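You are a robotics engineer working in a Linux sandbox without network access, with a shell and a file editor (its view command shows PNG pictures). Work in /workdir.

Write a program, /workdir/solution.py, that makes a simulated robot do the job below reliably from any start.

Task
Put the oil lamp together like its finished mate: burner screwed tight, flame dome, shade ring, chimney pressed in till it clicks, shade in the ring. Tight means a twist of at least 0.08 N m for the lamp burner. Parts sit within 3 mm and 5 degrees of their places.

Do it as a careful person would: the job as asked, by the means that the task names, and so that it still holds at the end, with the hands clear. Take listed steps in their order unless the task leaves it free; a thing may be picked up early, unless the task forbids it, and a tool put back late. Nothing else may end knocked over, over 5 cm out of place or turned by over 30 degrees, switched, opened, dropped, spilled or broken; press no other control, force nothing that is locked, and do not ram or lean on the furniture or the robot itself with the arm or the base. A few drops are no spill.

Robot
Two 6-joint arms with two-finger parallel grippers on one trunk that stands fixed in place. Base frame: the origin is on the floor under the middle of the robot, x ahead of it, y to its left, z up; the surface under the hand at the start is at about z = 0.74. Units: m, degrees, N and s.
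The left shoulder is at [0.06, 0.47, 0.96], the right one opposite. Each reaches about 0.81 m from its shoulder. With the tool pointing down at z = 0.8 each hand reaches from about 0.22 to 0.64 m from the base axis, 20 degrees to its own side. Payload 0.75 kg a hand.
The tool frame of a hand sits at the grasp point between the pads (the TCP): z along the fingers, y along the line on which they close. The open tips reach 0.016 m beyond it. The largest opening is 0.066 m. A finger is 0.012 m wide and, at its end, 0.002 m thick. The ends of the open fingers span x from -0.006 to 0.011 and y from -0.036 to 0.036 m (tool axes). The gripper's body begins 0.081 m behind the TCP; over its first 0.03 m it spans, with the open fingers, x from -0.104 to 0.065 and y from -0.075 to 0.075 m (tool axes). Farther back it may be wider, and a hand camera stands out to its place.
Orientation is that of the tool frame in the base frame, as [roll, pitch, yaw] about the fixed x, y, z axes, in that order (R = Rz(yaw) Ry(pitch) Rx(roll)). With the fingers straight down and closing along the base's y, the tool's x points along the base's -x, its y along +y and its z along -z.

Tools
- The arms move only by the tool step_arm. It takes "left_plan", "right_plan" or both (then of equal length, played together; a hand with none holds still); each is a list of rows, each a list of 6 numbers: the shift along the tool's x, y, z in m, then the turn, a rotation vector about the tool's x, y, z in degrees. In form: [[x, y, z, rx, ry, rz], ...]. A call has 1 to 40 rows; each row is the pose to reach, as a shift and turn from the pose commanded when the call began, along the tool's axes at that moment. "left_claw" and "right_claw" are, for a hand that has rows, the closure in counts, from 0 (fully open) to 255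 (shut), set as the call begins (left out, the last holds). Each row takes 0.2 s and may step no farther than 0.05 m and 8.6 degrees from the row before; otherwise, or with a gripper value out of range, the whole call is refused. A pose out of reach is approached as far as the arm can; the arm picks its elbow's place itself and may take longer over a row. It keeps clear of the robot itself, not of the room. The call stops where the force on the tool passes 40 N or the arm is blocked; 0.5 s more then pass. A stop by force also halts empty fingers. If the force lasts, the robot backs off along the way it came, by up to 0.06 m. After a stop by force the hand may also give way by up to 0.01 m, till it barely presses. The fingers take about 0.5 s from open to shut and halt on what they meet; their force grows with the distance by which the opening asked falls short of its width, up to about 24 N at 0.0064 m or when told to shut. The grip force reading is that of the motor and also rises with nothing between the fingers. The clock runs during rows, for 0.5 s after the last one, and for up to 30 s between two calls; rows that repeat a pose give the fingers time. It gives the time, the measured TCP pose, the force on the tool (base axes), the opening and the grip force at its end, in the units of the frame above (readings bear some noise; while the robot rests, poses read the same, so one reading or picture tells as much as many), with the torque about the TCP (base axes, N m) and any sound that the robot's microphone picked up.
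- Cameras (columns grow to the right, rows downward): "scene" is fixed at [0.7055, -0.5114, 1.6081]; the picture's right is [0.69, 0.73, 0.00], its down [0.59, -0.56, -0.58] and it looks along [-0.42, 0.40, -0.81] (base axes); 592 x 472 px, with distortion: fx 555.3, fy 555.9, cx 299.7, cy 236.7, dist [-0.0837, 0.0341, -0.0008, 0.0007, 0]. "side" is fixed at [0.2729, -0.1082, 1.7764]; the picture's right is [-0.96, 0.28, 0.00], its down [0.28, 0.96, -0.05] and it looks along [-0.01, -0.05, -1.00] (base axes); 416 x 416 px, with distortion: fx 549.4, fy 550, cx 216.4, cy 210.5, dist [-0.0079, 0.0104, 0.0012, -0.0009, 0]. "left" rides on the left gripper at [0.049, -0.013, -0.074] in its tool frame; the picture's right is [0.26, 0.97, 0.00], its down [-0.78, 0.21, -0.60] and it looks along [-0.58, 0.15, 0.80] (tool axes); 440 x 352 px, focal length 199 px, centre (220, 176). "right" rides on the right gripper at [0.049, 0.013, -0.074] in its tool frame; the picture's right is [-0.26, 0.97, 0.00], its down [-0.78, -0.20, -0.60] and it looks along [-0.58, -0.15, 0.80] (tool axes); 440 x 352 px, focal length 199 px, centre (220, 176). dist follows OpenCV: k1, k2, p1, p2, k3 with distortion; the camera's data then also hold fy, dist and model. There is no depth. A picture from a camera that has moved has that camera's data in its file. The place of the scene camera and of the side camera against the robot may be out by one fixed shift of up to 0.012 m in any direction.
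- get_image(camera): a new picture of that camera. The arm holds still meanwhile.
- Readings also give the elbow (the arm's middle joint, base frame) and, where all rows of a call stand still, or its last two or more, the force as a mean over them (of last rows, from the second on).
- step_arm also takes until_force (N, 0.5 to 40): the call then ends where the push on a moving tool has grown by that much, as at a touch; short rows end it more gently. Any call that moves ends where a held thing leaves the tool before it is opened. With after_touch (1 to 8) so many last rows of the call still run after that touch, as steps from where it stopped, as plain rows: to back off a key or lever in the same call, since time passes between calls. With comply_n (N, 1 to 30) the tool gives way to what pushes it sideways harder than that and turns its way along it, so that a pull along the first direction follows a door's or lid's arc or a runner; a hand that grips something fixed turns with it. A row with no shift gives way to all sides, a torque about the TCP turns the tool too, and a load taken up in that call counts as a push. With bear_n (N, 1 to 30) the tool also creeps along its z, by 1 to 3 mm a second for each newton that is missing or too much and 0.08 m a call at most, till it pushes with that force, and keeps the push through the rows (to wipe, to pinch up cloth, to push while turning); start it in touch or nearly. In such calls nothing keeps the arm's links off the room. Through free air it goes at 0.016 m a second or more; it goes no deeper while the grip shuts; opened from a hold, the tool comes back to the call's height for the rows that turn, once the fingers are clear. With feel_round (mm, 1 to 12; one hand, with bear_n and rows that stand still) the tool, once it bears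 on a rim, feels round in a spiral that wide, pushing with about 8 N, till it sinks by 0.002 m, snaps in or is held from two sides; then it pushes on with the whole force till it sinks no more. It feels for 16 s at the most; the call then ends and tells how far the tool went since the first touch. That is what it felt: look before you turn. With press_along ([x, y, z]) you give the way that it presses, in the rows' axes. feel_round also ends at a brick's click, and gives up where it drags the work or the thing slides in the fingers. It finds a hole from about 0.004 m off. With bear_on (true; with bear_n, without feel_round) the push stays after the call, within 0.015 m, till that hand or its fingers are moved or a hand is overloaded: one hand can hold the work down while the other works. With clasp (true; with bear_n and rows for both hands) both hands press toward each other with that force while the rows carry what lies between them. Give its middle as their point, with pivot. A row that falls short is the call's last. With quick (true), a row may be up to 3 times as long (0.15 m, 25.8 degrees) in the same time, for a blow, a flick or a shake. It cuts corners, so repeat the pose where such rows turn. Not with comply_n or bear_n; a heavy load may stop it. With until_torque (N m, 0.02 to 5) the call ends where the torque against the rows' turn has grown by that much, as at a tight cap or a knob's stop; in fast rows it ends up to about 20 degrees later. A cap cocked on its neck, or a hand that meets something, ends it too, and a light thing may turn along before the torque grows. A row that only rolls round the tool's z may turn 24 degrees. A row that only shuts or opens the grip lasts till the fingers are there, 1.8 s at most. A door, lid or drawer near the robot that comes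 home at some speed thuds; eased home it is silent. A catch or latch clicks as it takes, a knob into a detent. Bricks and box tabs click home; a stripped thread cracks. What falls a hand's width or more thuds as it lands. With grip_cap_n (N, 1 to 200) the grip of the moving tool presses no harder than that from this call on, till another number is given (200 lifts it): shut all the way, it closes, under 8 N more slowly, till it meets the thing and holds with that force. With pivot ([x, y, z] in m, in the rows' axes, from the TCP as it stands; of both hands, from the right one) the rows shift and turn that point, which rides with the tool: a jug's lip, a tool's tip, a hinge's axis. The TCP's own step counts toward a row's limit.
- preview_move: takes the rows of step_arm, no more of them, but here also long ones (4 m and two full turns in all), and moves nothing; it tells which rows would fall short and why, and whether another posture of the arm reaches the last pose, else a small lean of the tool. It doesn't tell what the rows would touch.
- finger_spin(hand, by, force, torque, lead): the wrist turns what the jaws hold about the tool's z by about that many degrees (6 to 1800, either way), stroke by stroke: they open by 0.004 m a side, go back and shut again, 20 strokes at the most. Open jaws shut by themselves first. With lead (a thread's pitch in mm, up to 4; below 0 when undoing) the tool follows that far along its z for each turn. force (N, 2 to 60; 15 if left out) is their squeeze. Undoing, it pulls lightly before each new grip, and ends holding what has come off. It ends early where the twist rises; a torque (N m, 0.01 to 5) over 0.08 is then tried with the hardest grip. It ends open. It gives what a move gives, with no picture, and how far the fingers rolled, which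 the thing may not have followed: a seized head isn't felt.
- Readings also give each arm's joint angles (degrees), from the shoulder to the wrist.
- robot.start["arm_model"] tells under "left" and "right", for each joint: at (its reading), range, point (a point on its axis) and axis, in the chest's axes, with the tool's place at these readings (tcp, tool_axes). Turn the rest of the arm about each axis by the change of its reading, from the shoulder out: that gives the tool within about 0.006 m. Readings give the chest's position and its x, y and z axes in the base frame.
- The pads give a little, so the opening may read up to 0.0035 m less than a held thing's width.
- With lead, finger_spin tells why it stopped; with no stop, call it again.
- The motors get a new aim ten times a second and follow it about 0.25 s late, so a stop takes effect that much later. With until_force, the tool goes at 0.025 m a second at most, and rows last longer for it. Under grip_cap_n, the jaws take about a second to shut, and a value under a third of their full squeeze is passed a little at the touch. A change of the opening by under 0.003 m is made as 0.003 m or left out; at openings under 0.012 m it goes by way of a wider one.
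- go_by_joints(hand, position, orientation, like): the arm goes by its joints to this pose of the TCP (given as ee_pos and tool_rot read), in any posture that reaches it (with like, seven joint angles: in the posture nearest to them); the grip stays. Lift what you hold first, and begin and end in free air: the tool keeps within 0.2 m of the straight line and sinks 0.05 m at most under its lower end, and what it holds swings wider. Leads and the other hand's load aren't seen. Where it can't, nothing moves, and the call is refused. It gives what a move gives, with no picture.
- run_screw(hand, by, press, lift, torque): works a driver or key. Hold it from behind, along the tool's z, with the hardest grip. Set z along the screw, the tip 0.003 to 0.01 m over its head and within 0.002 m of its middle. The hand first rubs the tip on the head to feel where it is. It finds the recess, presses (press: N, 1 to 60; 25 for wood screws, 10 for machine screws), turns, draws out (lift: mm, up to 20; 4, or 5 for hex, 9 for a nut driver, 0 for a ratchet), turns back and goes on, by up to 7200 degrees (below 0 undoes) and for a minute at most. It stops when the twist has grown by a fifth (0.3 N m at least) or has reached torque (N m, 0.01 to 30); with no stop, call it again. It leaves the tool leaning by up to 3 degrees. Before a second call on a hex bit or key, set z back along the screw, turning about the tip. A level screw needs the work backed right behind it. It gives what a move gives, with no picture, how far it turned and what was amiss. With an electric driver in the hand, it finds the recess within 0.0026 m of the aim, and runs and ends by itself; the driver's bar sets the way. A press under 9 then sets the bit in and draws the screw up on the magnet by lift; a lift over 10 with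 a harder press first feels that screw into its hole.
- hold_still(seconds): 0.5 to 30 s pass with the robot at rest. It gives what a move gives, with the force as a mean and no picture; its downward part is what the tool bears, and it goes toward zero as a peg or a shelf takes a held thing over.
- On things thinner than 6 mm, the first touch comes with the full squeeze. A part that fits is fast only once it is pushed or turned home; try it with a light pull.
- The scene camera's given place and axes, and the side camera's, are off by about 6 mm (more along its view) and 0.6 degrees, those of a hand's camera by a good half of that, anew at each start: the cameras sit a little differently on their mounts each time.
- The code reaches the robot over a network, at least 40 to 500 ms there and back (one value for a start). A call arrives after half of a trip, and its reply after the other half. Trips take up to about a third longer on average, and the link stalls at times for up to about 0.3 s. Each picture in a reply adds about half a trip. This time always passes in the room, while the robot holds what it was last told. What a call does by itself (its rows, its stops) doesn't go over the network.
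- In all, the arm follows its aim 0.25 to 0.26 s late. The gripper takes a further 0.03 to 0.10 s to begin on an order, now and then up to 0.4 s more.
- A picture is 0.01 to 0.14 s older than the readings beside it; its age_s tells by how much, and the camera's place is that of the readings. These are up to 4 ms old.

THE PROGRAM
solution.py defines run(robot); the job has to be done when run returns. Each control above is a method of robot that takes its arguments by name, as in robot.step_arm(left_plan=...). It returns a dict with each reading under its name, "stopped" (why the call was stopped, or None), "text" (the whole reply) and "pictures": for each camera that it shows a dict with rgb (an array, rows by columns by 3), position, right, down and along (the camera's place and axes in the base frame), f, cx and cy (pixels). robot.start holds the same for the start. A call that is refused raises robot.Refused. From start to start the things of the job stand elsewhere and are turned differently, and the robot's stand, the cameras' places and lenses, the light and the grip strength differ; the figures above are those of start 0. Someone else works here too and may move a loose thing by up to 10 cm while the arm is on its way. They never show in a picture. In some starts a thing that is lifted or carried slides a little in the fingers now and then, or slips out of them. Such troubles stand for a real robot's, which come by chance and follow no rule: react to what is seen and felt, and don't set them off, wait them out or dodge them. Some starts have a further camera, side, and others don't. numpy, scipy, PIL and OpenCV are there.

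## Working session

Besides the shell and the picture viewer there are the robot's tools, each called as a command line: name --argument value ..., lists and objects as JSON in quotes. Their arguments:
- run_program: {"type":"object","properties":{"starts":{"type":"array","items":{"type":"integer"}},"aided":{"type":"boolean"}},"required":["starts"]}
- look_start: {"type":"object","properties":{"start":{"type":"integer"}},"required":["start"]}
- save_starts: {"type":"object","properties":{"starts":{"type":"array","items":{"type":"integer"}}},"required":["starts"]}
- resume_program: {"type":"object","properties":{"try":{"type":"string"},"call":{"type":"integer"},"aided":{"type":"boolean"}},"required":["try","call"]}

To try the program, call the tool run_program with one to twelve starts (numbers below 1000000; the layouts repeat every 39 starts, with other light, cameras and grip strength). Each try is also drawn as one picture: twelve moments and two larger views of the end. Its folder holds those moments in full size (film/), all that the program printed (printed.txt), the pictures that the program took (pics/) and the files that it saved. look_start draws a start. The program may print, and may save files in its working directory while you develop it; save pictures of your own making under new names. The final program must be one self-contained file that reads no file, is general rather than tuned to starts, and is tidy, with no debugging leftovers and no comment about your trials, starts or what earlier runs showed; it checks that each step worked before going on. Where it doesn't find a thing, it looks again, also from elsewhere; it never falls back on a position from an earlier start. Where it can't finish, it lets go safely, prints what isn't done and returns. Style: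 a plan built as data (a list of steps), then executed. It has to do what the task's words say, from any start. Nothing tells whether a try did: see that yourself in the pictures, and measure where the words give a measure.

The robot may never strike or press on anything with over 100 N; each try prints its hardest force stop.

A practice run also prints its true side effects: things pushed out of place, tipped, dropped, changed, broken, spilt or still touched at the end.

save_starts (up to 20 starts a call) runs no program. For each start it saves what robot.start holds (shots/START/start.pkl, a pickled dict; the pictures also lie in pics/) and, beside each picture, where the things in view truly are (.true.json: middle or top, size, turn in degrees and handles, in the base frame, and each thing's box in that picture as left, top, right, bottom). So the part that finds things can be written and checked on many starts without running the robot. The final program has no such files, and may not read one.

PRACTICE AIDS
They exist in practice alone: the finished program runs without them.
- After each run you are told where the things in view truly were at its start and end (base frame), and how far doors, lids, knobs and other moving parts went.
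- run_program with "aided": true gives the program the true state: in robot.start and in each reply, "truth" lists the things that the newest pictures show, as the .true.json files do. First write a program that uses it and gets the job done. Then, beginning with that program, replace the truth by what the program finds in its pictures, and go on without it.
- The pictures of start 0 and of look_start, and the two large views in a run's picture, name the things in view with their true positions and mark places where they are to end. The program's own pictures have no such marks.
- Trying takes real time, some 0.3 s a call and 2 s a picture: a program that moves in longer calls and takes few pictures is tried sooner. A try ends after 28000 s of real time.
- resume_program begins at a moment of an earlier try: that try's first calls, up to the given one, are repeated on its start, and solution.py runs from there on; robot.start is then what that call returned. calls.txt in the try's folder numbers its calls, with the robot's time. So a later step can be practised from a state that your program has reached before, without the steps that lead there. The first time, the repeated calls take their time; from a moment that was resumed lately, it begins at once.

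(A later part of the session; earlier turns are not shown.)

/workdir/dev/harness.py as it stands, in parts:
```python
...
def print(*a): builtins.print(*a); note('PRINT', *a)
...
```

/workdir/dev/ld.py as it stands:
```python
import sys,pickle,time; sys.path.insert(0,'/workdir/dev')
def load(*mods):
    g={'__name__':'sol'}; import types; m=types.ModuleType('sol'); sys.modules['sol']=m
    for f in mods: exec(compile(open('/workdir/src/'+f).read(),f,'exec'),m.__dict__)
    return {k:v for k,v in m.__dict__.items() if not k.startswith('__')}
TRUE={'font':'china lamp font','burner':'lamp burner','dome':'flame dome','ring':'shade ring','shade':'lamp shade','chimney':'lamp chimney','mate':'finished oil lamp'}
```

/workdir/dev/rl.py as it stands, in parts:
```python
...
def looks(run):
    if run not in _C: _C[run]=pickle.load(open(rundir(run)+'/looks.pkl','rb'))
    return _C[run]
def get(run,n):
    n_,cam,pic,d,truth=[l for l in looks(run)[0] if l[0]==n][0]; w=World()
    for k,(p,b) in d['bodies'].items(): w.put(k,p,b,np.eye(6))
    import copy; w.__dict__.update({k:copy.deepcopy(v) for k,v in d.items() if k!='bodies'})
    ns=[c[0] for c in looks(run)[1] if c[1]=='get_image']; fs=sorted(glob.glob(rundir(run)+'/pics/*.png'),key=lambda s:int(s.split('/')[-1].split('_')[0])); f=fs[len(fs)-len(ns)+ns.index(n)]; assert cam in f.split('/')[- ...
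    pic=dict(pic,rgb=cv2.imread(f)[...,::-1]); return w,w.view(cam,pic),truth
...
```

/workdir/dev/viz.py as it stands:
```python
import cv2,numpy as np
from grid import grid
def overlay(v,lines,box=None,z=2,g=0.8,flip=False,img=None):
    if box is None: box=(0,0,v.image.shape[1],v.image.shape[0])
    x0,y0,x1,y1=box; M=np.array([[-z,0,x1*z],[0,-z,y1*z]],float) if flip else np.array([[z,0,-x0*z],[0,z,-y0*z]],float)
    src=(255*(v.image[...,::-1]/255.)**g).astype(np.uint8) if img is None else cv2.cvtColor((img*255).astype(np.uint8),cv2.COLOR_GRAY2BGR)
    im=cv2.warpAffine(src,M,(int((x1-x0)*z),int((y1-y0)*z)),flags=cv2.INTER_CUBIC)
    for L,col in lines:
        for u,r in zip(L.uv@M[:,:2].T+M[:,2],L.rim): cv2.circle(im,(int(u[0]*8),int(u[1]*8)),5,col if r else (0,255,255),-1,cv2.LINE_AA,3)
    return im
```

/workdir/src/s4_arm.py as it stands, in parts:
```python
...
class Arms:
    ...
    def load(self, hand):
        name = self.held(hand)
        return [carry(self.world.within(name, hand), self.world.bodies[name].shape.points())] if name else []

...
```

```bash
cd /workdir; cat > dev/short.sh <<'EOF'
#!/bin/bash
# compact log: short.sh [rundir]
d=${1:-$(ls -d /workdir/runs/* | tail -1)}; [ -d "$d" ] || d=$(ls -d /workdir/runs/$1* | head -1)
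sed -E "s/  */ /g; s/ step / /; s/\[ /[/g; s/ \]/]/g; s/, 'grip_cap_n': 200//; s/\{'(right|left)_claw': ([0-9]+)\}/claw\2/; s/ [0-9.]+s ([lr]) n=/ \1/; s/(stopped in row [0-9]+[^;]*);.*/\1/; s/, /,/g; s/gap /g/" $d/log.txt | grep -v '^ settle True'
EOF
bash dev/short.sh | sed -n '/sink/,$p' | cut -c1-170 | sed 's/| err.*bu\[/| bu[/'
```

```text
>> sink right burner 0.005
#41 r3 [447.7 -205.3 856.9] g46.0 F [-4.6,-4.3,8.8] [-0.19,0.23,0.04]
 misfit [2.63 0.67 3.11] 0.4
#42 r3 [448.1 -205.2 856.7] g46.0 F [-2.9,-2.1,19.6] [-0.4,0.45,-0.01]
#43 r28 {'until_torque': 0.1} [448.5 -204.2 854.9] g45.8 F [4.3,4.8,12.5] [-0.24,-0.11,0.0]
>> regrip right
>> leave right burner font 0.02243138450850723
#44 r3 claw0 [448.6 -204.7 855.1] g65.8 F [-3.1,-2.7,-0.8] [0.21,-0.14,0.01]
#45 r3 [450.4 -207.1 877.8] g65.8 F [2.5,1.9,-6.3] [0.07,-0.14,0.0]
#46 r15 [451.2 -206.6 880.3] g65.8 F [1.7,2.2,-4.3] [-0.04,-0.02,0.05]
#47 look right sh:0.85/0.4/1 fo:0.91/0.8/3 bu:0.79/1.0/6 ri:0.80/0.5/1 do:0.96/0.7/0 | bu[2. -2.4 -
#48 r2 [444.8 -202.9 871.4] g65.8 F [-8.8,-5.6,-0.1] [0.13,-0.19,0.0]
#49 r1 [442.9 -203.4 868.2] g65.8 F [3.4,1.3,2.2] [-0.11,0.23,-0.03]
#50 r1 [444.4 -202.7 866.8] g65.8 F [2.2,1.4,1.6] [-0.05,0.24,-0.02]
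#51 r3 claw255 [444.9 -202.4 866.7] g46.0 F [-2.7,-2.4,0.9] [0.11,-0.27,-0.02]
#52 r3 [445.3 -202.2 866.] g46.0 F [-8.6,-6.3,12.0] [-0.27,0.2,-0.03]
#53 r3 [446.7 -201.3 865.5] g46.0 F [-4.6,-3.3,15.8] [-0.23,0.22,-0.02]
#54 r3 [447.4 -200.9 864.3] g46.3 F [-4.9,-3.3,16.9] [-0.18,0.21,-0.04]
#55 r3 [447.2 -201.3 863.] g46.0 F [-7.2,-6.2,15.8] [-0.15,0.14,-0.04]
#56 r3 [447.7 -201. 862.9] g46.0 F [-3.6,-2.4,18.1] [-0.31,0.16,-0.04]
#57 r38 {'until_torque': 0.1} [448.6 -197.1 857.8] g46.0 F [-0.1,3.0,13.4] [0.14,-0.03,0.02]
>> regrip right
>> leave right burner font 0.011681012754891047
#58 r3 claw0 [448.2 -197.2 858.1] g66.0 F [1.4,0.8,0.9] [-0.06,0.24,0.01]
#59 r2 [450.2 -200.5 870.2] g66.0 F [1.7,1.4,-5.7] [0.1,-0.26,0.03]
#60 r15 [453.7 -200.5 876.3] g66.0 F [-2.3,-1.1,-4.1] [-0.02,-0.07,0.03]
#61 look right sh:0.93/0.3/2 fo:0.89/0.8/5 bu:0.84/1.0/3 ri:0.81/0.6/3 do:1.00/0.5/0 | bu[1.9 -2.8 
#62 r2 [443.8 -193. 868.8] g66.0 F [0.9,-0.2,2.6] [0.14,-0.07,0.02]
#63 r1 [443.9 -193.8 866.9] g66.0 F [-3.0,-1.3,1.0] [0.14,-0.05,-0.06]
#64 r3 claw255 [444.4 -193.9 866.8] g39.3 F [0.0,0.5,5.4] [-0.15,-0.17,-0.01]
#65 r3 [444.6 -194. 866.4] g39.3 F [2.6,2.1,15.3] [-0.4,0.22,-0.04]
#66 r3 [444.6 -194. 866.3] g39.3 F [-0.6,0.4,18.3] [-0.54,0.25,-0.04]
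#67 r37 {'until_torque': 0.1} [450.3 -195.6 865.5] g39.3 F [2.6,3.2,13.6] [-0.12,-0.26,0.04]
>> regrip right
>> leave right burner font 0.010080968709088981
#68 r3 claw0 [450.2 -195.6 865.8] g66.0 F [4.7,3.6,1.2] [-0.08,0.26,-0.01]
#69 r2 [452.4 -194.9 878.4] g66.0 F [1.0,3.2,-5.7] [0.15,-0.25,0.05]
#70 r15 [453.3 -195.1 881.1] g66.0 F [3.8,3.2,-2.5] [-0.03,0.1,-0.03]
#71 look right sh:0.91/0.4/1 fo:0.89/0.8/1 ri:0.82/0.6/1 bu:0.76/1.0/3 do:0.88/0.7/0 | bu[2. -2.1 -
#72 r3 [445.6 -192.1 867.7] g66.0 F [1.2,0.7,4.5] [-0.21,0.12,0.06]
#73 r1 [445.5 -191.8 866.5] g66.0 F [0.6,0.5,3.9] [-0.2,0.16,0.04]
#74 r3 claw255 [445.4 -191.7 866.2] g39.8 F [-1.5,-1.6,4.6] [-0.12,0.03,0.04]
#75 r3 [446.2 -191.4 866.] g39.8 F [-0.9,-1.0,18.1] [-0.24,0.22,0.01]
#76 r38 {'until_torque': 0.1} [450.1 -191.7 864.3] g39.5 F [1.6,2.7,14.9] [-0.25,-0.02,0.08]
>> regrip right
>> leave right burner font 0.009908641772884454
#77 r3 claw0 [450.3 -191.5 864.6] g65.5 F [4.5,2.8,1.0] [-0.09,0.24,-0.01]
#78 r2 [451.7 -190.4 876.1] g65.5 F [1.8,1.9,-6.9] [0.14,-0.25,0.03]
#79 r15 [453.5 -190.3 878.9] g65.5 F [9.2,6.4,-3.3] [0.02,0.04,-0.04]
#80 look right sh:0.92/0.3/1 fo:0.92/0.8/2 ri:0.82/0.6/2 bu:0.76/1.0/3 do:0.95/0.6/1 | bu[2.3 -2.9 
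#81 r2 [446.6 -187.2 866.4] g65.5 F [0.0,0.1,3.7] [-0.1,0.25,-0.01]
#82 r3 claw255 [446.6 -187.3 866.2] g39.5 F [-1.7,-1.3,5.7] [-0.04,0.02,-0.02]
#83 r3 [447. -187.4 865.6] g39.5 F [1.7,0.8,14.9] [-0.21,0.23,0.0]
#84 r3 [447.2 -187.3 865.1] g39.5 F [-1.0,-0.9,17.3] [-0.26,0.24,-0.05]
#85 r38 {'until_torque': 0.1} [447.7 -184.8 864.1] g39.5 F [-2.8,-1.4,-2.1] [0.07,-0.27,0.03] stopped in row 6 (right hand): the torque grew by the amount asked
#86 r3 [448. -184.7 864.] g39.5 F [-0.7,-1.2,10.3] [-0.54,0.47,-0.07]
#87 r3 [448.3 -184.6 863.9] g39.5 F [-0.7,-0.3,18.6] [-0.88,0.64,-0.11]
#88 r5 [452.9 -184.5 864.7] g39.5 F [1.8,-0.4,14.1] [-0.49,0.42,0.25]
>> leave right burner font
#89 r3 claw0 [452.4 -184.6 864.8] g66.0 F [-6.3,-4.0,-1.4] [0.09,-0.26,-0.03]
#90 r5 [454.3 -181.4 906.5] g66.0 F [3.1,2.3,-6.3] [0.11,-0.25,0.04]
#91 look right fo:0.91/0.9/2 bu!:0.90/1.0/30 ri:0.88/0.5/1 do:0.79/0.9/0 | err fo[1.8 -2.8 0.] do[2.2 -3.3 0.5] ri[1.8 -3.5 0.5]
Traceback (most recent call last):
 File "solution.py",line 1720,in run
 try: (globals().get('experiment') or _run)(_P)
 ~~~~~~~~~~~~~~~~~~~~~~~~~~~~~~~~~~~~~^^^^
 File "solution.py",line 1731,in experiment
 note('STEP',skill,name); getattr(job,skill)(name); job.done.add((skill,name)); truth(job,'font',name); mark(job,name)
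 ~~~~~~~~~~~~~~~~~~^^^^^^
 File "solution.py",line 1621,in screw_in
 self.check_seat(hand,name)
 ~~~~~~~~~~~~~~~^^^^^^^^^^^^
 File "solution.py",line 1684,in new
 r = old(self,*a,**k)
 File "solution.py",line 1565,in check_seat
 raise Trouble(f'the {name} does not sit right')
<run_path>.Trouble: the burner does not sit right

real 145 cpu 9
```

```bash
cd /workdir; bash dev/short.sh | sed -n '/align/,/sink/p' | cut -c1-200 | sed 's/| err.*bu\[/| bu[/';  cat > dev/tt.py <<'EOF'
"""tt.py run from to names: truth along the calls"""
import pickle,sys,glob,numpy as np
l,c=pickle.load(open(glob.glob(f'/workdir/runs/{sys.argv[1]}*')[0]+'/looks.pkl','rb'))
for n,name,k,r in c:
    if int(sys.argv[2])<=n<=int(sys.argv[3]) and name!='get_image':
        print(n,*[f"{w} {(np.array(t['centre'])*1e3).round(1)} y{t['yaw']:.0f} t{t['tilt']};" for w in sys.argv[4:] for t in r.get('truth',[]) if t['name'].endswith(w) and 'finished' not in t['name']])
EOF
python3 dev/tt.py 017 24 90 font burner | awk 'NR<22 || NR%3==0' ; cd dev; python3 rl.py 017 91:burner:50 s600
```

```text
>> align right burner 0.011
#31 r3 [449. -206. 864.2] g46.3 F [0.2,0.6,4.4] [-0.2,0.21,0.03]
#32 r1 [443.9 -205.3 861.3] g46.3 F [1.3,1.0,1.1] [-0.06,-0.07,0.02]
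#33 r3 [447.9 -204.5 864.3] g46.3 F [1.3,1.8,2.9] [-0.1,0.23,-0.07]
#34 r1 [445.5 -205. 864.1] g46.3 F [-0.2,0.0,1.4] [0.0,-0.08,0.0]
#35 r1 [446.1 -204.6 861.8] g46.3 F [2.7,0.8,0.7] [-0.03,0.2,0.0]
#36 r3 [445.4 -205. 860.4] g46.3 F [4.5,3.8,1.7] [-0.06,0.23,-0.04]
#37 r3 [444.4 -203.3 862.7] g46.3 F [3.0,1.9,2.2] [-0.08,0.25,-0.01]
#38 r1 [447. -203.3 862.6] g46.3 F [1.0,1.2,1.8] [-0.09,0.23,-0.05]
#39 r1 [446.8 -203.6 862.1] g46.3 F [3.5,2.4,1.1] [-0.08,0.27,-0.06]
 settle False [0.19 0.53 -2.5] [-0.47 -0.74 0.41] q [35. 30. 85. -1. 66. -80.]
#40 look right fo:0.85/0.7/3 bu:0.87/0.7/0 ri:0.96/0.2/1 do:0.94/0.2/1 | bu[3.1 -2.1 -1.3]t0.8/1
>> sink right burner 0.005
25 font [ 447. -204.  788.] y-74 t0; burner [ 278.4 -113.   760. ] y-24 t1;
27 font [ 447. -204.  788.] y-74 t0; burner [ 278.4 -114.   800. ] y-24 t1;
29 font [ 447. -204.  788.] y-74 t0; burner [ 451.3 -205.4  887. ] y-19 t0;
31 font [ 447. -204.  788.] y-74 t0; burner [ 449.3 -207.4  861. ] y-19 t1;
32 font [ 447. -204.  788.] y-74 t0; burner [ 444.3 -206.4  858. ] y-19 t1;
33 font [ 447. -204.  788.] y-74 t0; burner [ 448.3 -206.4  861. ] y-19 t1;
34 font [ 447. -204.  788.] y-74 t0; burner [ 446.3 -206.4  861. ] y-19 t1;
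35 font [ 447. -204.  788.] y-74 t0; burner [ 447.3 -205.4  858. ] y-19 t1;
36 font [ 447. -204.  788.] y-74 t0; burner [ 446.2 -206.5  857. ] y-18 t1;
37 font [ 447. -204.  788.] y-74 t0; burner [ 445.3 -204.4  859. ] y-19 t1;
38 font [ 447. -204.  788.] y-74 t0; burner [ 448.2 -204.5  859. ] y-18 t1;
39 font [ 447. -204.  788.] y-74 t0; burner [ 447.2 -205.5  859. ] y-18 t1;
41 font [ 448. -207.  788.] y-74 t0; burner [ 448.3 -206.4  854. ] y-19 t0;
42 font [ 448. -207.  788.] y-74 t0; burner [ 448.3 -206.4  854. ] y-19 t0;
43 font [ 448. -200.  788.] y-84 t0; burner [ 448.8 -200.1  853. ] y124 t0;
44 font [ 449. -200.  788.] y-84 t0; burner [ 448.8 -200.1  853. ] y124 t0;
45 font [ 449. -200.  788.] y-84 t0; burner [ 448.8 -200.1  853. ] y124 t0;
46 font [ 449. -200.  788.] y-84 t0; burner [ 448.8 -200.1  853. ] y124 t0;
48 font [ 449. -200.  788.] y-84 t0; burner [ 448.8 -200.1  853. ] y124 t0;
49 font [ 449. -200.  788.] y-84 t0; burner [ 448.8 -200.1  853. ] y124 t0;
50 font [ 449. -200.  788.] y-84 t0; burner [ 448.8 -200.1  853. ] y124 t0;
53 font [ 450. -200.  789.] y-83 t1; burner [ 450.3 -198.8  853. ] y131 t1;
56 font [ 450. -200.  789.] y-83 t1; burner [ 450.3 -198.8  853. ] y131 t1;
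59 font [ 448. -192.  788.] y-94 t0; burner [ 447.6 -192.   852. ] y-157 t0;
63 font [ 448. -192.  788.] y-94 t0; burner [ 447.6 -192.   852. ] y-157 t0;
66 font [ 448. -192.  788.] y-94 t0; burner [ 447.6 -192.   852. ] y-157 t0;
69 font [ 450. -190.  788.] y-98 t0; burner [ 449.5 -190.   850. ] y-84 t0;
73 font [ 450. -190.  788.] y-98 t0; burner [ 449.5 -190.   850. ] y-84 t0;
76 font [ 450. -185.  788.] y-104 t0; burner [ 450.1 -184.9  849. ] y-13 t0;
79 font [ 449. -185.  788.] y-104 t0; burner [ 449.1 -184.9  849. ] y-13 t0;
83 font [ 449. -185.  788.] y-104 t0; burner [ 449.1 -184.9  849. ] y-13 t0;
86 font [ 450. -185.  788.] y-104 t0; burner [ 449.7 -185.2  849. ] y-49 t0;
89 font [ 454. -184.  788.] y-111 t0; burner [ 454.2 -183.9  849. ] y-56 t0;
```

View /workdir/out/g.png

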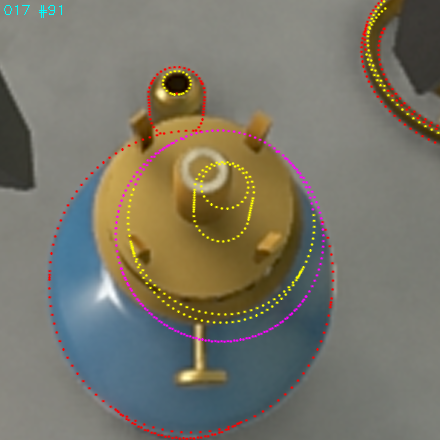

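```bash
cd /workdir; ls; wc -l src/*.py dev/*.py; cat src/s1_base.py
```

```text
dev
out
pics
runs
shots
solution.py
src
src_ctx2
start0
   158 src/s1_base.py
   294 src/s2_vision.py
   386 src/s3_world.py
   254 src/s4_arm.py
   196 src/s5_plan.py
   355 src/s6_job.py
    57 dev/ba.py
    33 dev/base0.py
    25 dev/cal0.py
    90 dev/cal1.py
     5 dev/e1.py
    21 dev/e2.py
    20 dev/e3.py
     5 dev/e4.py
    15 dev/err.py
    24 dev/err2.py
    22 dev/ex1.py
    31 dev/ex2.py
    41 dev/fing.py
    44 dev/fing2.py
    35 dev/fric.py
    12 dev/grid.py
    83 dev/harness.py
    23 dev/kin0.py
     6 dev/ld.py
    54 dev/lib0.py
     9 dev/mk.py
    16 dev/mont.py
    36 dev/rl.py
    44 dev/t_plan.py
    19 dev/t_start.py
     7 dev/tr.py
     6 dev/tt.py
    88 dev/v0.py
    10 dev/viz.py
    10 dev/zo.py
  2534 total
"""Puts an oil lamp together: burner, flame dome, shade ring, chimney and shade.

The parts are solids of revolution whose outlines are fitted in the pictures. One Kalman filter
holds their poses together with the errors of the arms and cameras, so that every picture also
calibrates the robot. PLAN, at the end of the file, lists the steps; run() works through it.
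Lengths are in m and angles in degrees, but for twists (rad) and the drawn profiles (mm).
"""
import copy
import itertools
from dataclasses import dataclass, replace

import cv2
import numpy as np
from scipy.spatial.transform import Rotation

TABLE = 0.74
HANDS = ('left', 'right')
X, Y, Z = np.eye(3)
norm = np.linalg.norm


# ---------------------------------------------------------------- geometry

def unit(v):
    return v / np.maximum(norm(v, axis=-1, keepdims=True), 1e-12)


def ramp(x, low, high):
    return np.clip((x - low) / (high - low), 0, 1)


def spin(axis, degrees):
    return cv2.Rodrigues(axis * np.radians(degrees))[0]


def angle(a, b):
    return np.degrees(np.arccos(np.clip(unit(a) @ unit(b), -1, 1)))


def pose(place=(0, 0, 0), axes=None):
    frame = np.eye(4)
    frame[:3, 3] = place
    if axes is not None:
        frame[:3, :3] = axes
    return frame


def inverse(frame):
    return pose(-frame[:3, 3] @ frame[:3, :3], frame[:3, :3].T)


def carry(frame, points):
    return np.asarray(points) @ frame[:3, :3].T + frame[:3, 3]


def shifted(frame, by):
    return pose(frame[:3, 3] + by, frame[:3, :3])


def nudged(frame, twist):
    """The frame shifted by twist[:3] and turned about its own origin by twist[3:]."""
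    return pose(frame[:3, 3] + twist[:3], cv2.Rodrigues(twist[3:])[0] @ frame[:3, :3])


def change(a, b):
    """The twist that nudges frame a onto frame b."""
    turn = Rotation.from_matrix(b[:3, :3] @ a[:3, :3].T).as_rotvec()
    return np.concatenate([b[:3, 3] - a[:3, 3], turn])


def spread(mm, degrees):
    """The covariance of a twist with these standard deviations."""
    sigma = np.concatenate([np.ones(3) * mm / 1000, np.ones(3) * np.radians(degrees)])
    return np.diag(sigma ** 2)


# ---------------------------------------------------------------- the arms' build

SHOULDER = {'left': np.array([0.06, 0.47, 0.96]), 'right': np.array([0.06, -0.47, 0.96])}
MIRROR = {'left': -1, 'right': 1}
UPPER_ARM, FOREARM, WRIST_TO_TCP = np.array([0.05955, 0, 0.3]), 0.3, 0.1997
JOINT_LOW = np.array([-40, -95, 16, -165, -100, -168])
JOINT_HIGH = np.array([125, 66, 172, 165, 121, 168])
OPEN = 0.066
FINGERTIP = np.array([0.004, 0, 0.016])
# Cuts through a finger: z, least x, most x, outer face (mm from the pad).
FINGER = np.array([[16, -0.8, 8.8, 2.7], [-20, -13.4, 16.3, 17.5], [-45, -20, 23, 29],
                   [-75, -20, 23, 28]]) / 1000


def chain(hand, q):
    """The elbow, the wrist and the tool's frame at joint angles q."""
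    side = MIRROR[hand]
    axes = spin(Z, side * q[0]) @ spin(Y, q[1])
    elbow = SHOULDER[hand] + axes @ UPPER_ARM
    axes = axes @ spin(Y, q[2] - 90)
    wrist = elbow + axes[:, 0] * FOREARM
    axes = axes @ spin(X, side * q[3]) @ spin(Y, q[4]) @ spin(X, side * q[5]) @ spin(Y, 90)
    return elbow, wrist, pose(wrist + axes[:, 2] * WRIST_TO_TCP, axes)


def forward(hand, q):
    return chain(hand, q)[2]


def postures(hand, tool):
    """The joint angles, for both ways of the wrist, that put the tool at this frame."""
    side, upper = MIRROR[hand], norm(UPPER_ARM)
    wrist = tool[:3, 3] - tool[:3, 2] * WRIST_TO_TCP - SHOULDER[hand]
    far = norm(wrist)
    if not 0.05 < far < upper + FOREARM:
        return []
    swing, rise, crook, lean, bend = np.degrees([
        np.arctan2(wrist[1], wrist[0]), np.arcsin(wrist[2] / far),
        np.arctan2(UPPER_ARM[0], UPPER_ARM[2]),
        np.arccos((upper ** 2 + far ** 2 - FOREARM ** 2) / (2 * upper * far)),
        np.arccos((upper ** 2 + FOREARM ** 2 - far ** 2) / (2 * upper * FOREARM))])
    q2, q3 = 90 - rise - lean - crook, 180 - bend + crook
    m = (spin(Z, swing) @ spin(Y, q2 + q3 - 90)).T @ tool[:3, :3] @ spin(Y, -90)
    found = []
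    for way in (1, -1):
        q4, q5, q6 = np.degrees([np.arctan2(way * m[1, 0], -way * m[2, 0]),
                                 way * np.arccos(np.clip(m[0, 0], -1, 1)),
                                 np.arctan2(way * m[0, 1], way * m[0, 2])])
        found.append(np.array([side * swing, q2, q3, side * q4, q5, side * q6]))
    return found


def posture_near(hand, tool, near):
    found = [near + (q - near + 180) % 360 - 180 for q in postures(hand, tool)]
    return min(found, key=lambda q: norm(q - near), default=None)


def leeway(q):
    """How many degrees a posture keeps from the joints' ends and from a straight wrist."""
    return min((q - JOINT_LOW).min(), (JOINT_HIGH - q).min(), abs(q[4]) - 14)


def box_points(x, y, z, step=0.016):
    ticks = [np.linspace(a, b, int((b - a) / step) + 2) for a, b in (x, y, z)]
    points = np.stack(np.meshgrid(*ticks), -1).reshape(-1, 3)
    return points[((points == points.min(0)) | (points == points.max(0))).any(1)]


GRIPPER_BOXES = [((-0.03, 0.035), (-0.075, 0.075), (-0.125, -0.078)),
                 ((0.03, 0.085), (-0.036, 0.036), (-0.125, -0.06)),
                 ((-0.104, -0.03), (-0.03, 0.03), (-0.135, -0.085)),
                 ((-0.036, 0.036), (-0.036, 0.036), (-0.235, -0.125))]
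GRIPPER = np.vstack([box_points(*box) for box in GRIPPER_BOXES])


def finger_cuts(gap, heights):
    """The corners of both fingers at these heights along the tool: [finger, cut, corner, xyz]."""
    low, high, outer = (np.interp(-heights, -FINGER[:, 0], FINGER[:, k]) for k in (1, 2, 3))
    corners = np.stack([np.stack([x, gap / 2 + y * outer, heights], -1)
                        for x in (low, high) for y in (0, 1)], 1)
    return np.stack([corners, corners * [1, -1, 1]])
```

```bash
cd /workdir; cat src/s2_vision.py
```

```text
# ---------------------------------------------------------------- shapes

class Shape:
    """A solid of revolution, drawn as closed loops of (radius, height) in mm, anticlockwise."""
    CELL = 0.0001

    def __init__(self, colour, *loops):
        loops = [np.array(loop) / 1000 for loop in loops]
        self.colour = colour
        self.start = np.vstack(loops)
        self.run = np.vstack([np.roll(loop, -1, 0) - loop for loop in loops])
        before = np.vstack([loop - np.roll(loop, 1, 0) for loop in loops])
        self.normal, self.normal_before = (unit(d[:, ::-1] * [1, -1]) for d in (self.run, before))
        self.radius, self.height = self.start.max(0)
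        self.middle = Z * self.height / 2
        self.size = np.hypot(self.radius, self.height / 2)
        solid = np.zeros((int(self.height / self.CELL) + 6, int(self.radius / self.CELL) + 5), np.uint8)
        for loop in loops:
            cv2.fillPoly(solid, [np.round(loop / self.CELL + [0, 2]).astype(np.int32)], 1)
        self.solid = cv2.erode(solid, np.ones((3, 3), np.uint8)) > 0
        heights = np.linspace(0, self.height, int(self.height / 0.003) + 2)
        rows = solid[np.round(heights / self.CELL + 2).astype(int)]
        self.skin = np.column_stack([(rows * np.arange(rows.shape[1])).max(1) * self.CELL, heights])

    def points(self):
        """Points spread over the outside."""
        turn = np.radians(np.arange(0, 360, 30))
        r, z = self.skin[np.linspace(0, len(self.skin) - 1, 7).astype(int)].T[..., None]
        return np.stack([r * np.cos(turn), r * np.sin(turn), z + 0 * turn], -1).reshape(-1, 3)

    def distance(self, points):
        """How far points keep from the outside; below zero within it."""
        r = np.hypot(points[:, 0], points[:, 1])[:, None] - self.skin[:, 0]
        z = np.maximum(abs(points[:, 2:] - self.skin[:, 1]) - 0.0015, 0)
        return np.where(z > 0, np.hypot(np.maximum(r, 0), z), r).min(1)

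    def blocks(self, starts, ways, length):
        """Which of these rays pass through the solid within their length."""
        nearest = ((self.middle - starts) * ways).sum(1)
        half = np.sqrt(np.maximum(self.size ** 2 + nearest ** 2 - ((self.middle - starts) ** 2).sum(1), 0))
        first, last = np.maximum(nearest - half, 0.0002), np.minimum(nearest + half, length)
        blocked = last > first
        t = first[blocked, None] + (last - first)[blocked, None] * np.linspace(0, 1, 90) ** 1.5
        at = starts[blocked, None] + ways[blocked, None] * t[..., None]
        row = np.clip(at[..., 2] / self.CELL + 2.5, 0, self.solid.shape[0] - 1).astype(int)
        column = np.minimum(np.hypot(at[..., 0], at[..., 1]) / self.CELL + 0.5, self.solid.shape[1] - 1)
        blocked[blocked] = self.solid[row, column.astype(int)].any(1)
        return blocked

    def edges(self, eye, step):
        """Edge points that can be seen from the eye, with their tangents and outward ways."""
        off, facing = np.hypot(eye[0], eye[1]), np.arctan2(eye[1], eye[0])
        r, z = self.start.T
        a, b = self.normal_before, self.normal

        count = np.where(r > 0, 2 * np.pi * r / step + 6, 0).astype(int)
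        i = np.repeat(np.arange(len(r)), count)
        turn = 2 * np.pi * (np.arange(len(i)) - (np.cumsum(count) - count)[i] + i % 2 / 2) / count[i]
        front_a, front_b = (n[i, 0] * (off * np.cos(turn) - r[i]) + n[i, 1] * (eye[2] - z[i]) > 0
                            for n in (a, b))
        convex, sharp = a[:, 0] * b[:, 1] > a[:, 1] * b[:, 0], (a * b).sum(1) < 0.6
        keep = (front_a != front_b) & convex[i] | front_a & front_b & sharp[i]
        i, turn = i[keep], turn[keep]
        circles = np.column_stack([turn, self.start[i], np.tile([0, 1, 0], (len(i), 1)), unit(a + b)[i]])

        grazing = (b[:, 0] * r - b[:, 1] * (eye[2] - z)) / np.maximum(b[:, 0] * off, 1e-9)
        count = np.where((b[:, 0] > 1e-6) & (abs(grazing) < 1), norm(self.run, axis=1) / step + 0.8, 0)
        count = count.astype(int)
        i = np.repeat(np.arange(len(r)), count)
        along = (np.arange(len(i)) - (np.cumsum(count) - count)[i] + 0.5) / count[i]
        sides = [np.column_stack([way * np.arccos(grazing[i]), self.start[i] + self.run[i] * along[:, None],
                                  np.insert(unit(self.run)[i], 1, 0, axis=1), b[i]]) for way in (1, -1)]

        rows = np.vstack([circles] + sides)
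        cos, sin = np.cos(rows[:, 0] + facing), np.sin(rows[:, 0] + facing)
        points, tangents, outward = (
            np.column_stack([out * cos - side * sin, out * sin + side * cos, up])
            for out, side, up in ((rows[:, 1], 0, rows[:, 2]), rows[:, 3:6].T, (rows[:, 6], 0, rows[:, 7])))
        seen = ~self.blocks(points + outward * 0.0001, unit(eye - points), np.inf)
        return points[seen], tangents[seen], outward[seen]


SHAPES = {
    'font': Shape('blue', [(0, 0), (39.8, 0), (39.8, 4.4), (26.2, 9), (16.4, 15.4), (13, 22.6), (12.7, 27.9),
                           (13.9, 33.7), (22.9, 40.6), (34, 46.9), (39.4, 52.1), (41.1, 61), (39.9, 67.9),
                           (32.3, 75.2), (24.1, 82.6), (15.3, 85.8), (14.3, 95.9), (11, 96), (10.8, 87),
                           (0, 87)]),
    'burner': Shape('brass', [(0, 0), (10.9, 0), (10.8, 6), (13.7, 6), (19.9, 11.5), (20, 15.4), (24, 15.6),
                              (24, 16.3), (20.5, 16.3), (20.5, 24.4), (6.1, 24.4), (6, 38), (4.7, 40), (0, 40)]),
    'dome': Shape('brass', [(11.1, 0), (12.4, 0), (12.4, 18.4), (11.2, 22.4), (7, 27), (6, 27), (10, 22),
                            (11.1, 18)]),
    'ring': Shape('brass', [(40.9, 0), (49.3, 0), (49.9, 8.8), (48.5, 9), (47.4, 1.7), (40.9, 1.2)],
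                  [(21, 0), (25.1, 0), (25.2, 7), (21, 7.2)]),
    'chimney': Shape('glass', [(15.5, 0), (17, 0), (17, 15), (21.5, 33), (21.5, 43), (17.5, 58), (13.5, 75),
                               (12.5, 108), (11, 108), (12, 75), (20, 43), (20, 33), (15.5, 15)]),
    'shade': Shape('pink', [(42.9, 0), (46.2, 0), (45.9, 8.1), (49.2, 12), (49.8, 18.3), (47.7, 28.5),
                            (44.1, 38.2), (36.7, 48), (30.5, 55.6), (25.3, 58.7), (24.8, 69.1), (21.6, 69.1),
                            (21.5, 58.5), (33, 48), (44, 25)]),
}
COLLAR = 0.086


# ---------------------------------------------------------------- pictures

def sample(image, uv):
    uv = uv.astype(np.float32)
    return cv2.remap(image, uv[..., 0], uv[..., 1], cv2.INTER_LINEAR, borderMode=cv2.BORDER_CONSTANT)


def disc(radius):
    return cv2.getStructuringElement(cv2.MORPH_ELLIPSE, (2 * radius + 1, 2 * radius + 1))


@dataclass
class Outline:
    """A shape's edge points in the room and in a picture; rim marks those against the background."""
    points: np.ndarray
    uv: np.ndarray
    normal: np.ndarray
    rim: np.ndarray
    share: float


@dataclass
class Fit:
    """A fitted frame, what the picture says of a twist from it, and how well it agrees."""
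    frame: np.ndarray
    information: np.ndarray
    pull: np.ndarray
    quality: float
    share: float


class View:
    """One picture with its lens, its place and the parts of it that the robot leaves free."""

    def __init__(self, camera, picture, frame):
        self.camera, self.frame = camera, frame
        self.image = picture['rgb'].astype(np.float32)
        self.focal = np.array([picture['f'], picture.get('fy', picture['f'])])
        self.centre = np.array([picture['cx'], picture['cy']]) - 0.5
        self.bend = np.array(picture.get('dist', np.zeros(5)), float)
        self.free = np.ones(self.image.shape[:2], np.float32)
        self.colours = {}

    def lens(self, local):
        depth = np.maximum(local[..., 2], 0.004)
        x, y = local[..., 0] / depth, local[..., 1] / depth
        if self.bend.any():
            k1, k2, p1, p2, k3 = self.bend
            r = np.minimum(x * x + y * y, 1)
            gain = 1 + r * (k1 + r * (k2 + r * k3))
            x, y = (x * gain + 2 * p1 * x * y + p2 * (r + 2 * x * x),
                    y * gain + 2 * p2 * x * y + p1 * (r + 2 * y * y))
        return np.stack([x, y], -1) * self.focal + self.centre

    def project(self, points):
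        return self.lens(carry(inverse(self.frame), points))

    def depth(self, points):
        return (points - self.frame[:3, 3]) @ self.frame[:3, 2]

    def scale(self, points):
        """Pixels to the metre at these points."""
        return self.focal[0] / np.maximum(self.depth(points), 0.02)

    def shows(self, points):
        return (sample(self.free, self.project(points)[None])[0] > 0.99) & (self.depth(points) > 0.02)

    def cover(self, solids, margin):
        """Takes convex solids, each given by its corners, out of the free part."""
        mask = np.zeros(self.free.shape, np.uint8)
        for corners in solids:
            if self.depth(corners).max() > 0.01:
                uv = np.clip(self.project(corners), -4000, 4000)
                cv2.fillConvexPoly(mask, cv2.convexHull(np.round(uv).astype(np.int32)), 1)
        self.free[cv2.dilate(mask, disc(margin)) > 0] = 0

    def sort_colours(self, grey):
        """Maps how much each pixel looks like each material; returns the table's tint and lightness."""
        logs = np.log(cv2.GaussianBlur(self.image, (0, 0), 0.8) + 4)
        tint = np.dstack([logs[..., 0] - logs[..., 1], logs[..., 1] - logs[..., 2], logs.mean(2)])
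        spots = table_grid(0.015, (0.22, 0.68), (-0.5, 0.2))
        spots = spots[self.shows(spots)]
        if len(spots) > 250 or grey is None:
            seen = sample(tint, self.project(spots)[None])[0] if len(spots) > 50 else tint.reshape(-1, 3)
            plain = (abs(seen[:, 0]) < 0.15) & (abs(seen[:, 1] - 0.06) < 0.17)
            grey = np.median(seen[plain] if plain.any() else seen, 0)
        red, yellow, light = np.moveaxis(tint - grey.astype(np.float32), -1, 0)
        soft = cv2.GaussianBlur(red, (0, 0), 1.0)
        self.colours = {
            'blue': ramp(-red - yellow, 0.14, 0.38),
            'brass': ramp(yellow, 0.2, 0.55) * ramp(red, 0.55, 0.42) * ramp(red, -0.05, 0.05),
            'pink': ramp(red, 0.07, 0.17) * ramp(yellow, 0.22, 0.14) * ramp(light, -1.0, -0.6),
            'glass': ramp(-soft, 0.012, 0.055) * ramp(-red - yellow, 0.25, 0.12) * ramp(light, -0.55, -0.25)
            * ramp(-soft, 0.24, 0.16),
            'table': ramp(np.hypot(soft, yellow / 2), 0.06, 0.035) * ramp(abs(light + 0.1), 0.6, 0.45)}
        return grey

    def outline(self, shape, frame, screens=(), spacing=3.0):
        """The shape's edges that neither the robot nor one of the screens (shape, frame) hides."""
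        eye = self.frame[:3, 3]
        local_eye = carry(inverse(frame), eye)
        step = max(spacing * norm(local_eye - shape.middle) / self.focal[0], shape.size / 25)
        local, tangents, outward = shape.edges(local_eye, step)
        beside = local + unit(np.cross(tangents, local - local_eye)) * np.sign(
            (np.cross(tangents, local - local_eye) * outward).sum(1))[:, None] * shape.size * 0.04
        rim = ~shape.blocks(np.tile(local_eye, (len(local), 1)), unit(beside - local_eye), np.inf)
        if shape.colour == 'blue':
            rim &= local[:, 2] < COLLAR
        points = carry(frame, local)
        keep = self.shows(points) if len(points) else np.zeros(0, bool)
        for screen, at in screens:
            starts, goal = carry(inverse(at), points[keep]), carry(inverse(at), eye)
            keep[keep] = ~screen.blocks(starts, unit(goal - starts), norm(goal - starts, axis=1))
        uv = self.project(points[keep])
        along = unit(self.project(carry(frame, local + tangents * 1e-4)[keep]) - uv)
        normal = along[:, ::-1] * [1, -1]
        normal *= np.sign(((self.project(carry(frame, beside)[keep]) - uv) * normal).sum(1))[:, None]
        return Outline(points[keep], uv, normal, rim[keep], rim[keep].sum() / max(rim.sum(), 1))

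    def seek(self, uv, normal, reach, image=None):
        """The offset and strength of the edge near each point: any edge, or a fall in the given image."""
        t = np.arange(-reach - 1, reach + 1.01, 0.5)
        line = uv[:, None] + normal[:, None] * t[:, None]
        across = (normal[:, ::-1] * [-1, 1])[:, None]
        values = sum(sample(self.image if image is None else image, line + across * k) for k in (-1, 0, 1)) / 3
        slope = values[:, :-2] - values[:, 2:]
        if image is None:
            light = slope.mean(-1)
            slope = np.sqrt(light ** 2 + 4 * ((slope - light[..., None]) ** 2).sum(-1))
        slope = np.maximum(slope, 0) * (sample(self.free, line)[:, 1:-1] > 0.99)
        before, here, after, t = slope[:, :-2], slope[:, 1:-1], slope[:, 2:], t[2:-2]
        peaks = here * ((here >= before) & (here > after) & (before > 0) & (after > 0))
        at = np.arange(len(uv)), (peaks * np.exp(-0.6 * (t / reach) ** 2)).argmax(1)
        curve = np.minimum(before[at] - 2 * here[at] + after[at], -1e-6)
        return t[at[1]] + 0.5 * np.clip(0.5 * (before[at] - after[at]) / curve, -1, 1), peaks[at]

    def slopes(self, points, normal, origin):
        """How far each edge point moves along its normal for a twist about the origin."""
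        uv = self.project(points)
        push = np.column_stack([((self.project(points + axis * 1e-5) - uv) * normal).sum(1) / 1e-5
                                for axis in np.eye(3)])
        return np.hstack([push, np.cross(points - origin, push)])

    def match(self, shape, frame, reach, screens=()):
        """Slides the outline over its colour's map; returns the best score and its shift in pixels."""
        line = self.outline(shape, frame, screens, 4.0)
        if line.rim.sum() < 10:
            return 0.0, np.zeros(2)
        pick = np.flatnonzero(line.rim)[::max(1, line.rim.sum() // 70)]
        size = shape.size * self.scale(carry(frame, shape.middle))
        depth = max(1.5, size * 0.04) if shape is SHAPES['ring'] else max(2.3, size * 0.08)
        ticks = np.linspace(-reach, reach, 2 * int(min(reach / depth * 1.2, 22)) + 3)
        shifts = np.stack(np.meshgrid(ticks, ticks), -1).reshape(-1, 2)
        inside, outside = (line.uv[pick] + way * depth * line.normal[pick] + shifts[:, None] for way in (-1, 1))
        free = sample(self.free, inside) * sample(self.free, outside)
        colour = self.colours[shape.colour]
        score = ((sample(colour, inside) - sample(colour, outside)) * free).sum(1)
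        score /= np.maximum(free.sum(1), len(pick) * min(0.55 / line.share, 1.6))
        best = (score - 0.03 * (norm(shifts, axis=1) / reach) ** 2).argmax()
        return score[best], shifts[best]

    def fit(self, shape, frame, expected, prior, screens=(), reaches=(3, 2, 1.5)):
        """Pulls the shape onto the picture's edges, from frame on, under a prior about expected."""
        stiffness = np.linalg.inv(prior)
        for reach in reaches:
            line = self.outline(shape, frame, screens)
            if line.rim.sum() < 10:
                return None
            by_colour = reach > 3
            offset, strength = self.seek(line.uv, line.normal, reach,
                                         self.colours[shape.colour] if by_colour else None)
            weight = ramp(strength, 0.04, 0.15) * line.rim if by_colour else ramp(strength, 2, 8)
            weight = weight * np.where(line.rim, 1, 0.5) * 8 / reach ** 2
            offset += 0 if by_colour else 0.15 * line.rim
            slopes = self.slopes(line.points, line.normal, frame[:3, 3])
            twist, back = np.zeros(6), change(frame, expected)
            for width, power in ((0.6, 1), (0.4, 1), (0.35, 2), (0.35, 2), (0.35, 2)):
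                trust = weight / (1 + ((offset - slopes @ twist) / (reach * width)) ** 2) ** power
                information = slopes.T @ (slopes * trust[:, None])
                twist = np.linalg.solve(information + stiffness, slopes.T @ (trust * offset) + stiffness @ back)
            frame = nudged(frame, twist)
        miss = offset - slopes @ twist
        on_edge = (ramp(abs(miss), 1.2, 0.7) * ramp(strength, 1.5, 4))[line.rim].mean()
        inset = max(1.5, 0.03 * shape.size * self.scale(frame[:3, 3]))
        coloured = sample(self.colours[shape.colour], (line.uv - inset * line.normal)[None])[0][line.rim].mean()
        return Fit(frame, information, slopes.T @ (trust * miss), on_edge * ramp(coloured, 0.1, 0.45), line.share)


def table_grid(step, x=(0.14, 0.84), y=(-0.66, 0.44)):
    return np.stack(np.meshgrid(np.arange(*x, step), np.arange(*y, step), [TABLE]), -1).reshape(-1, 3)
```

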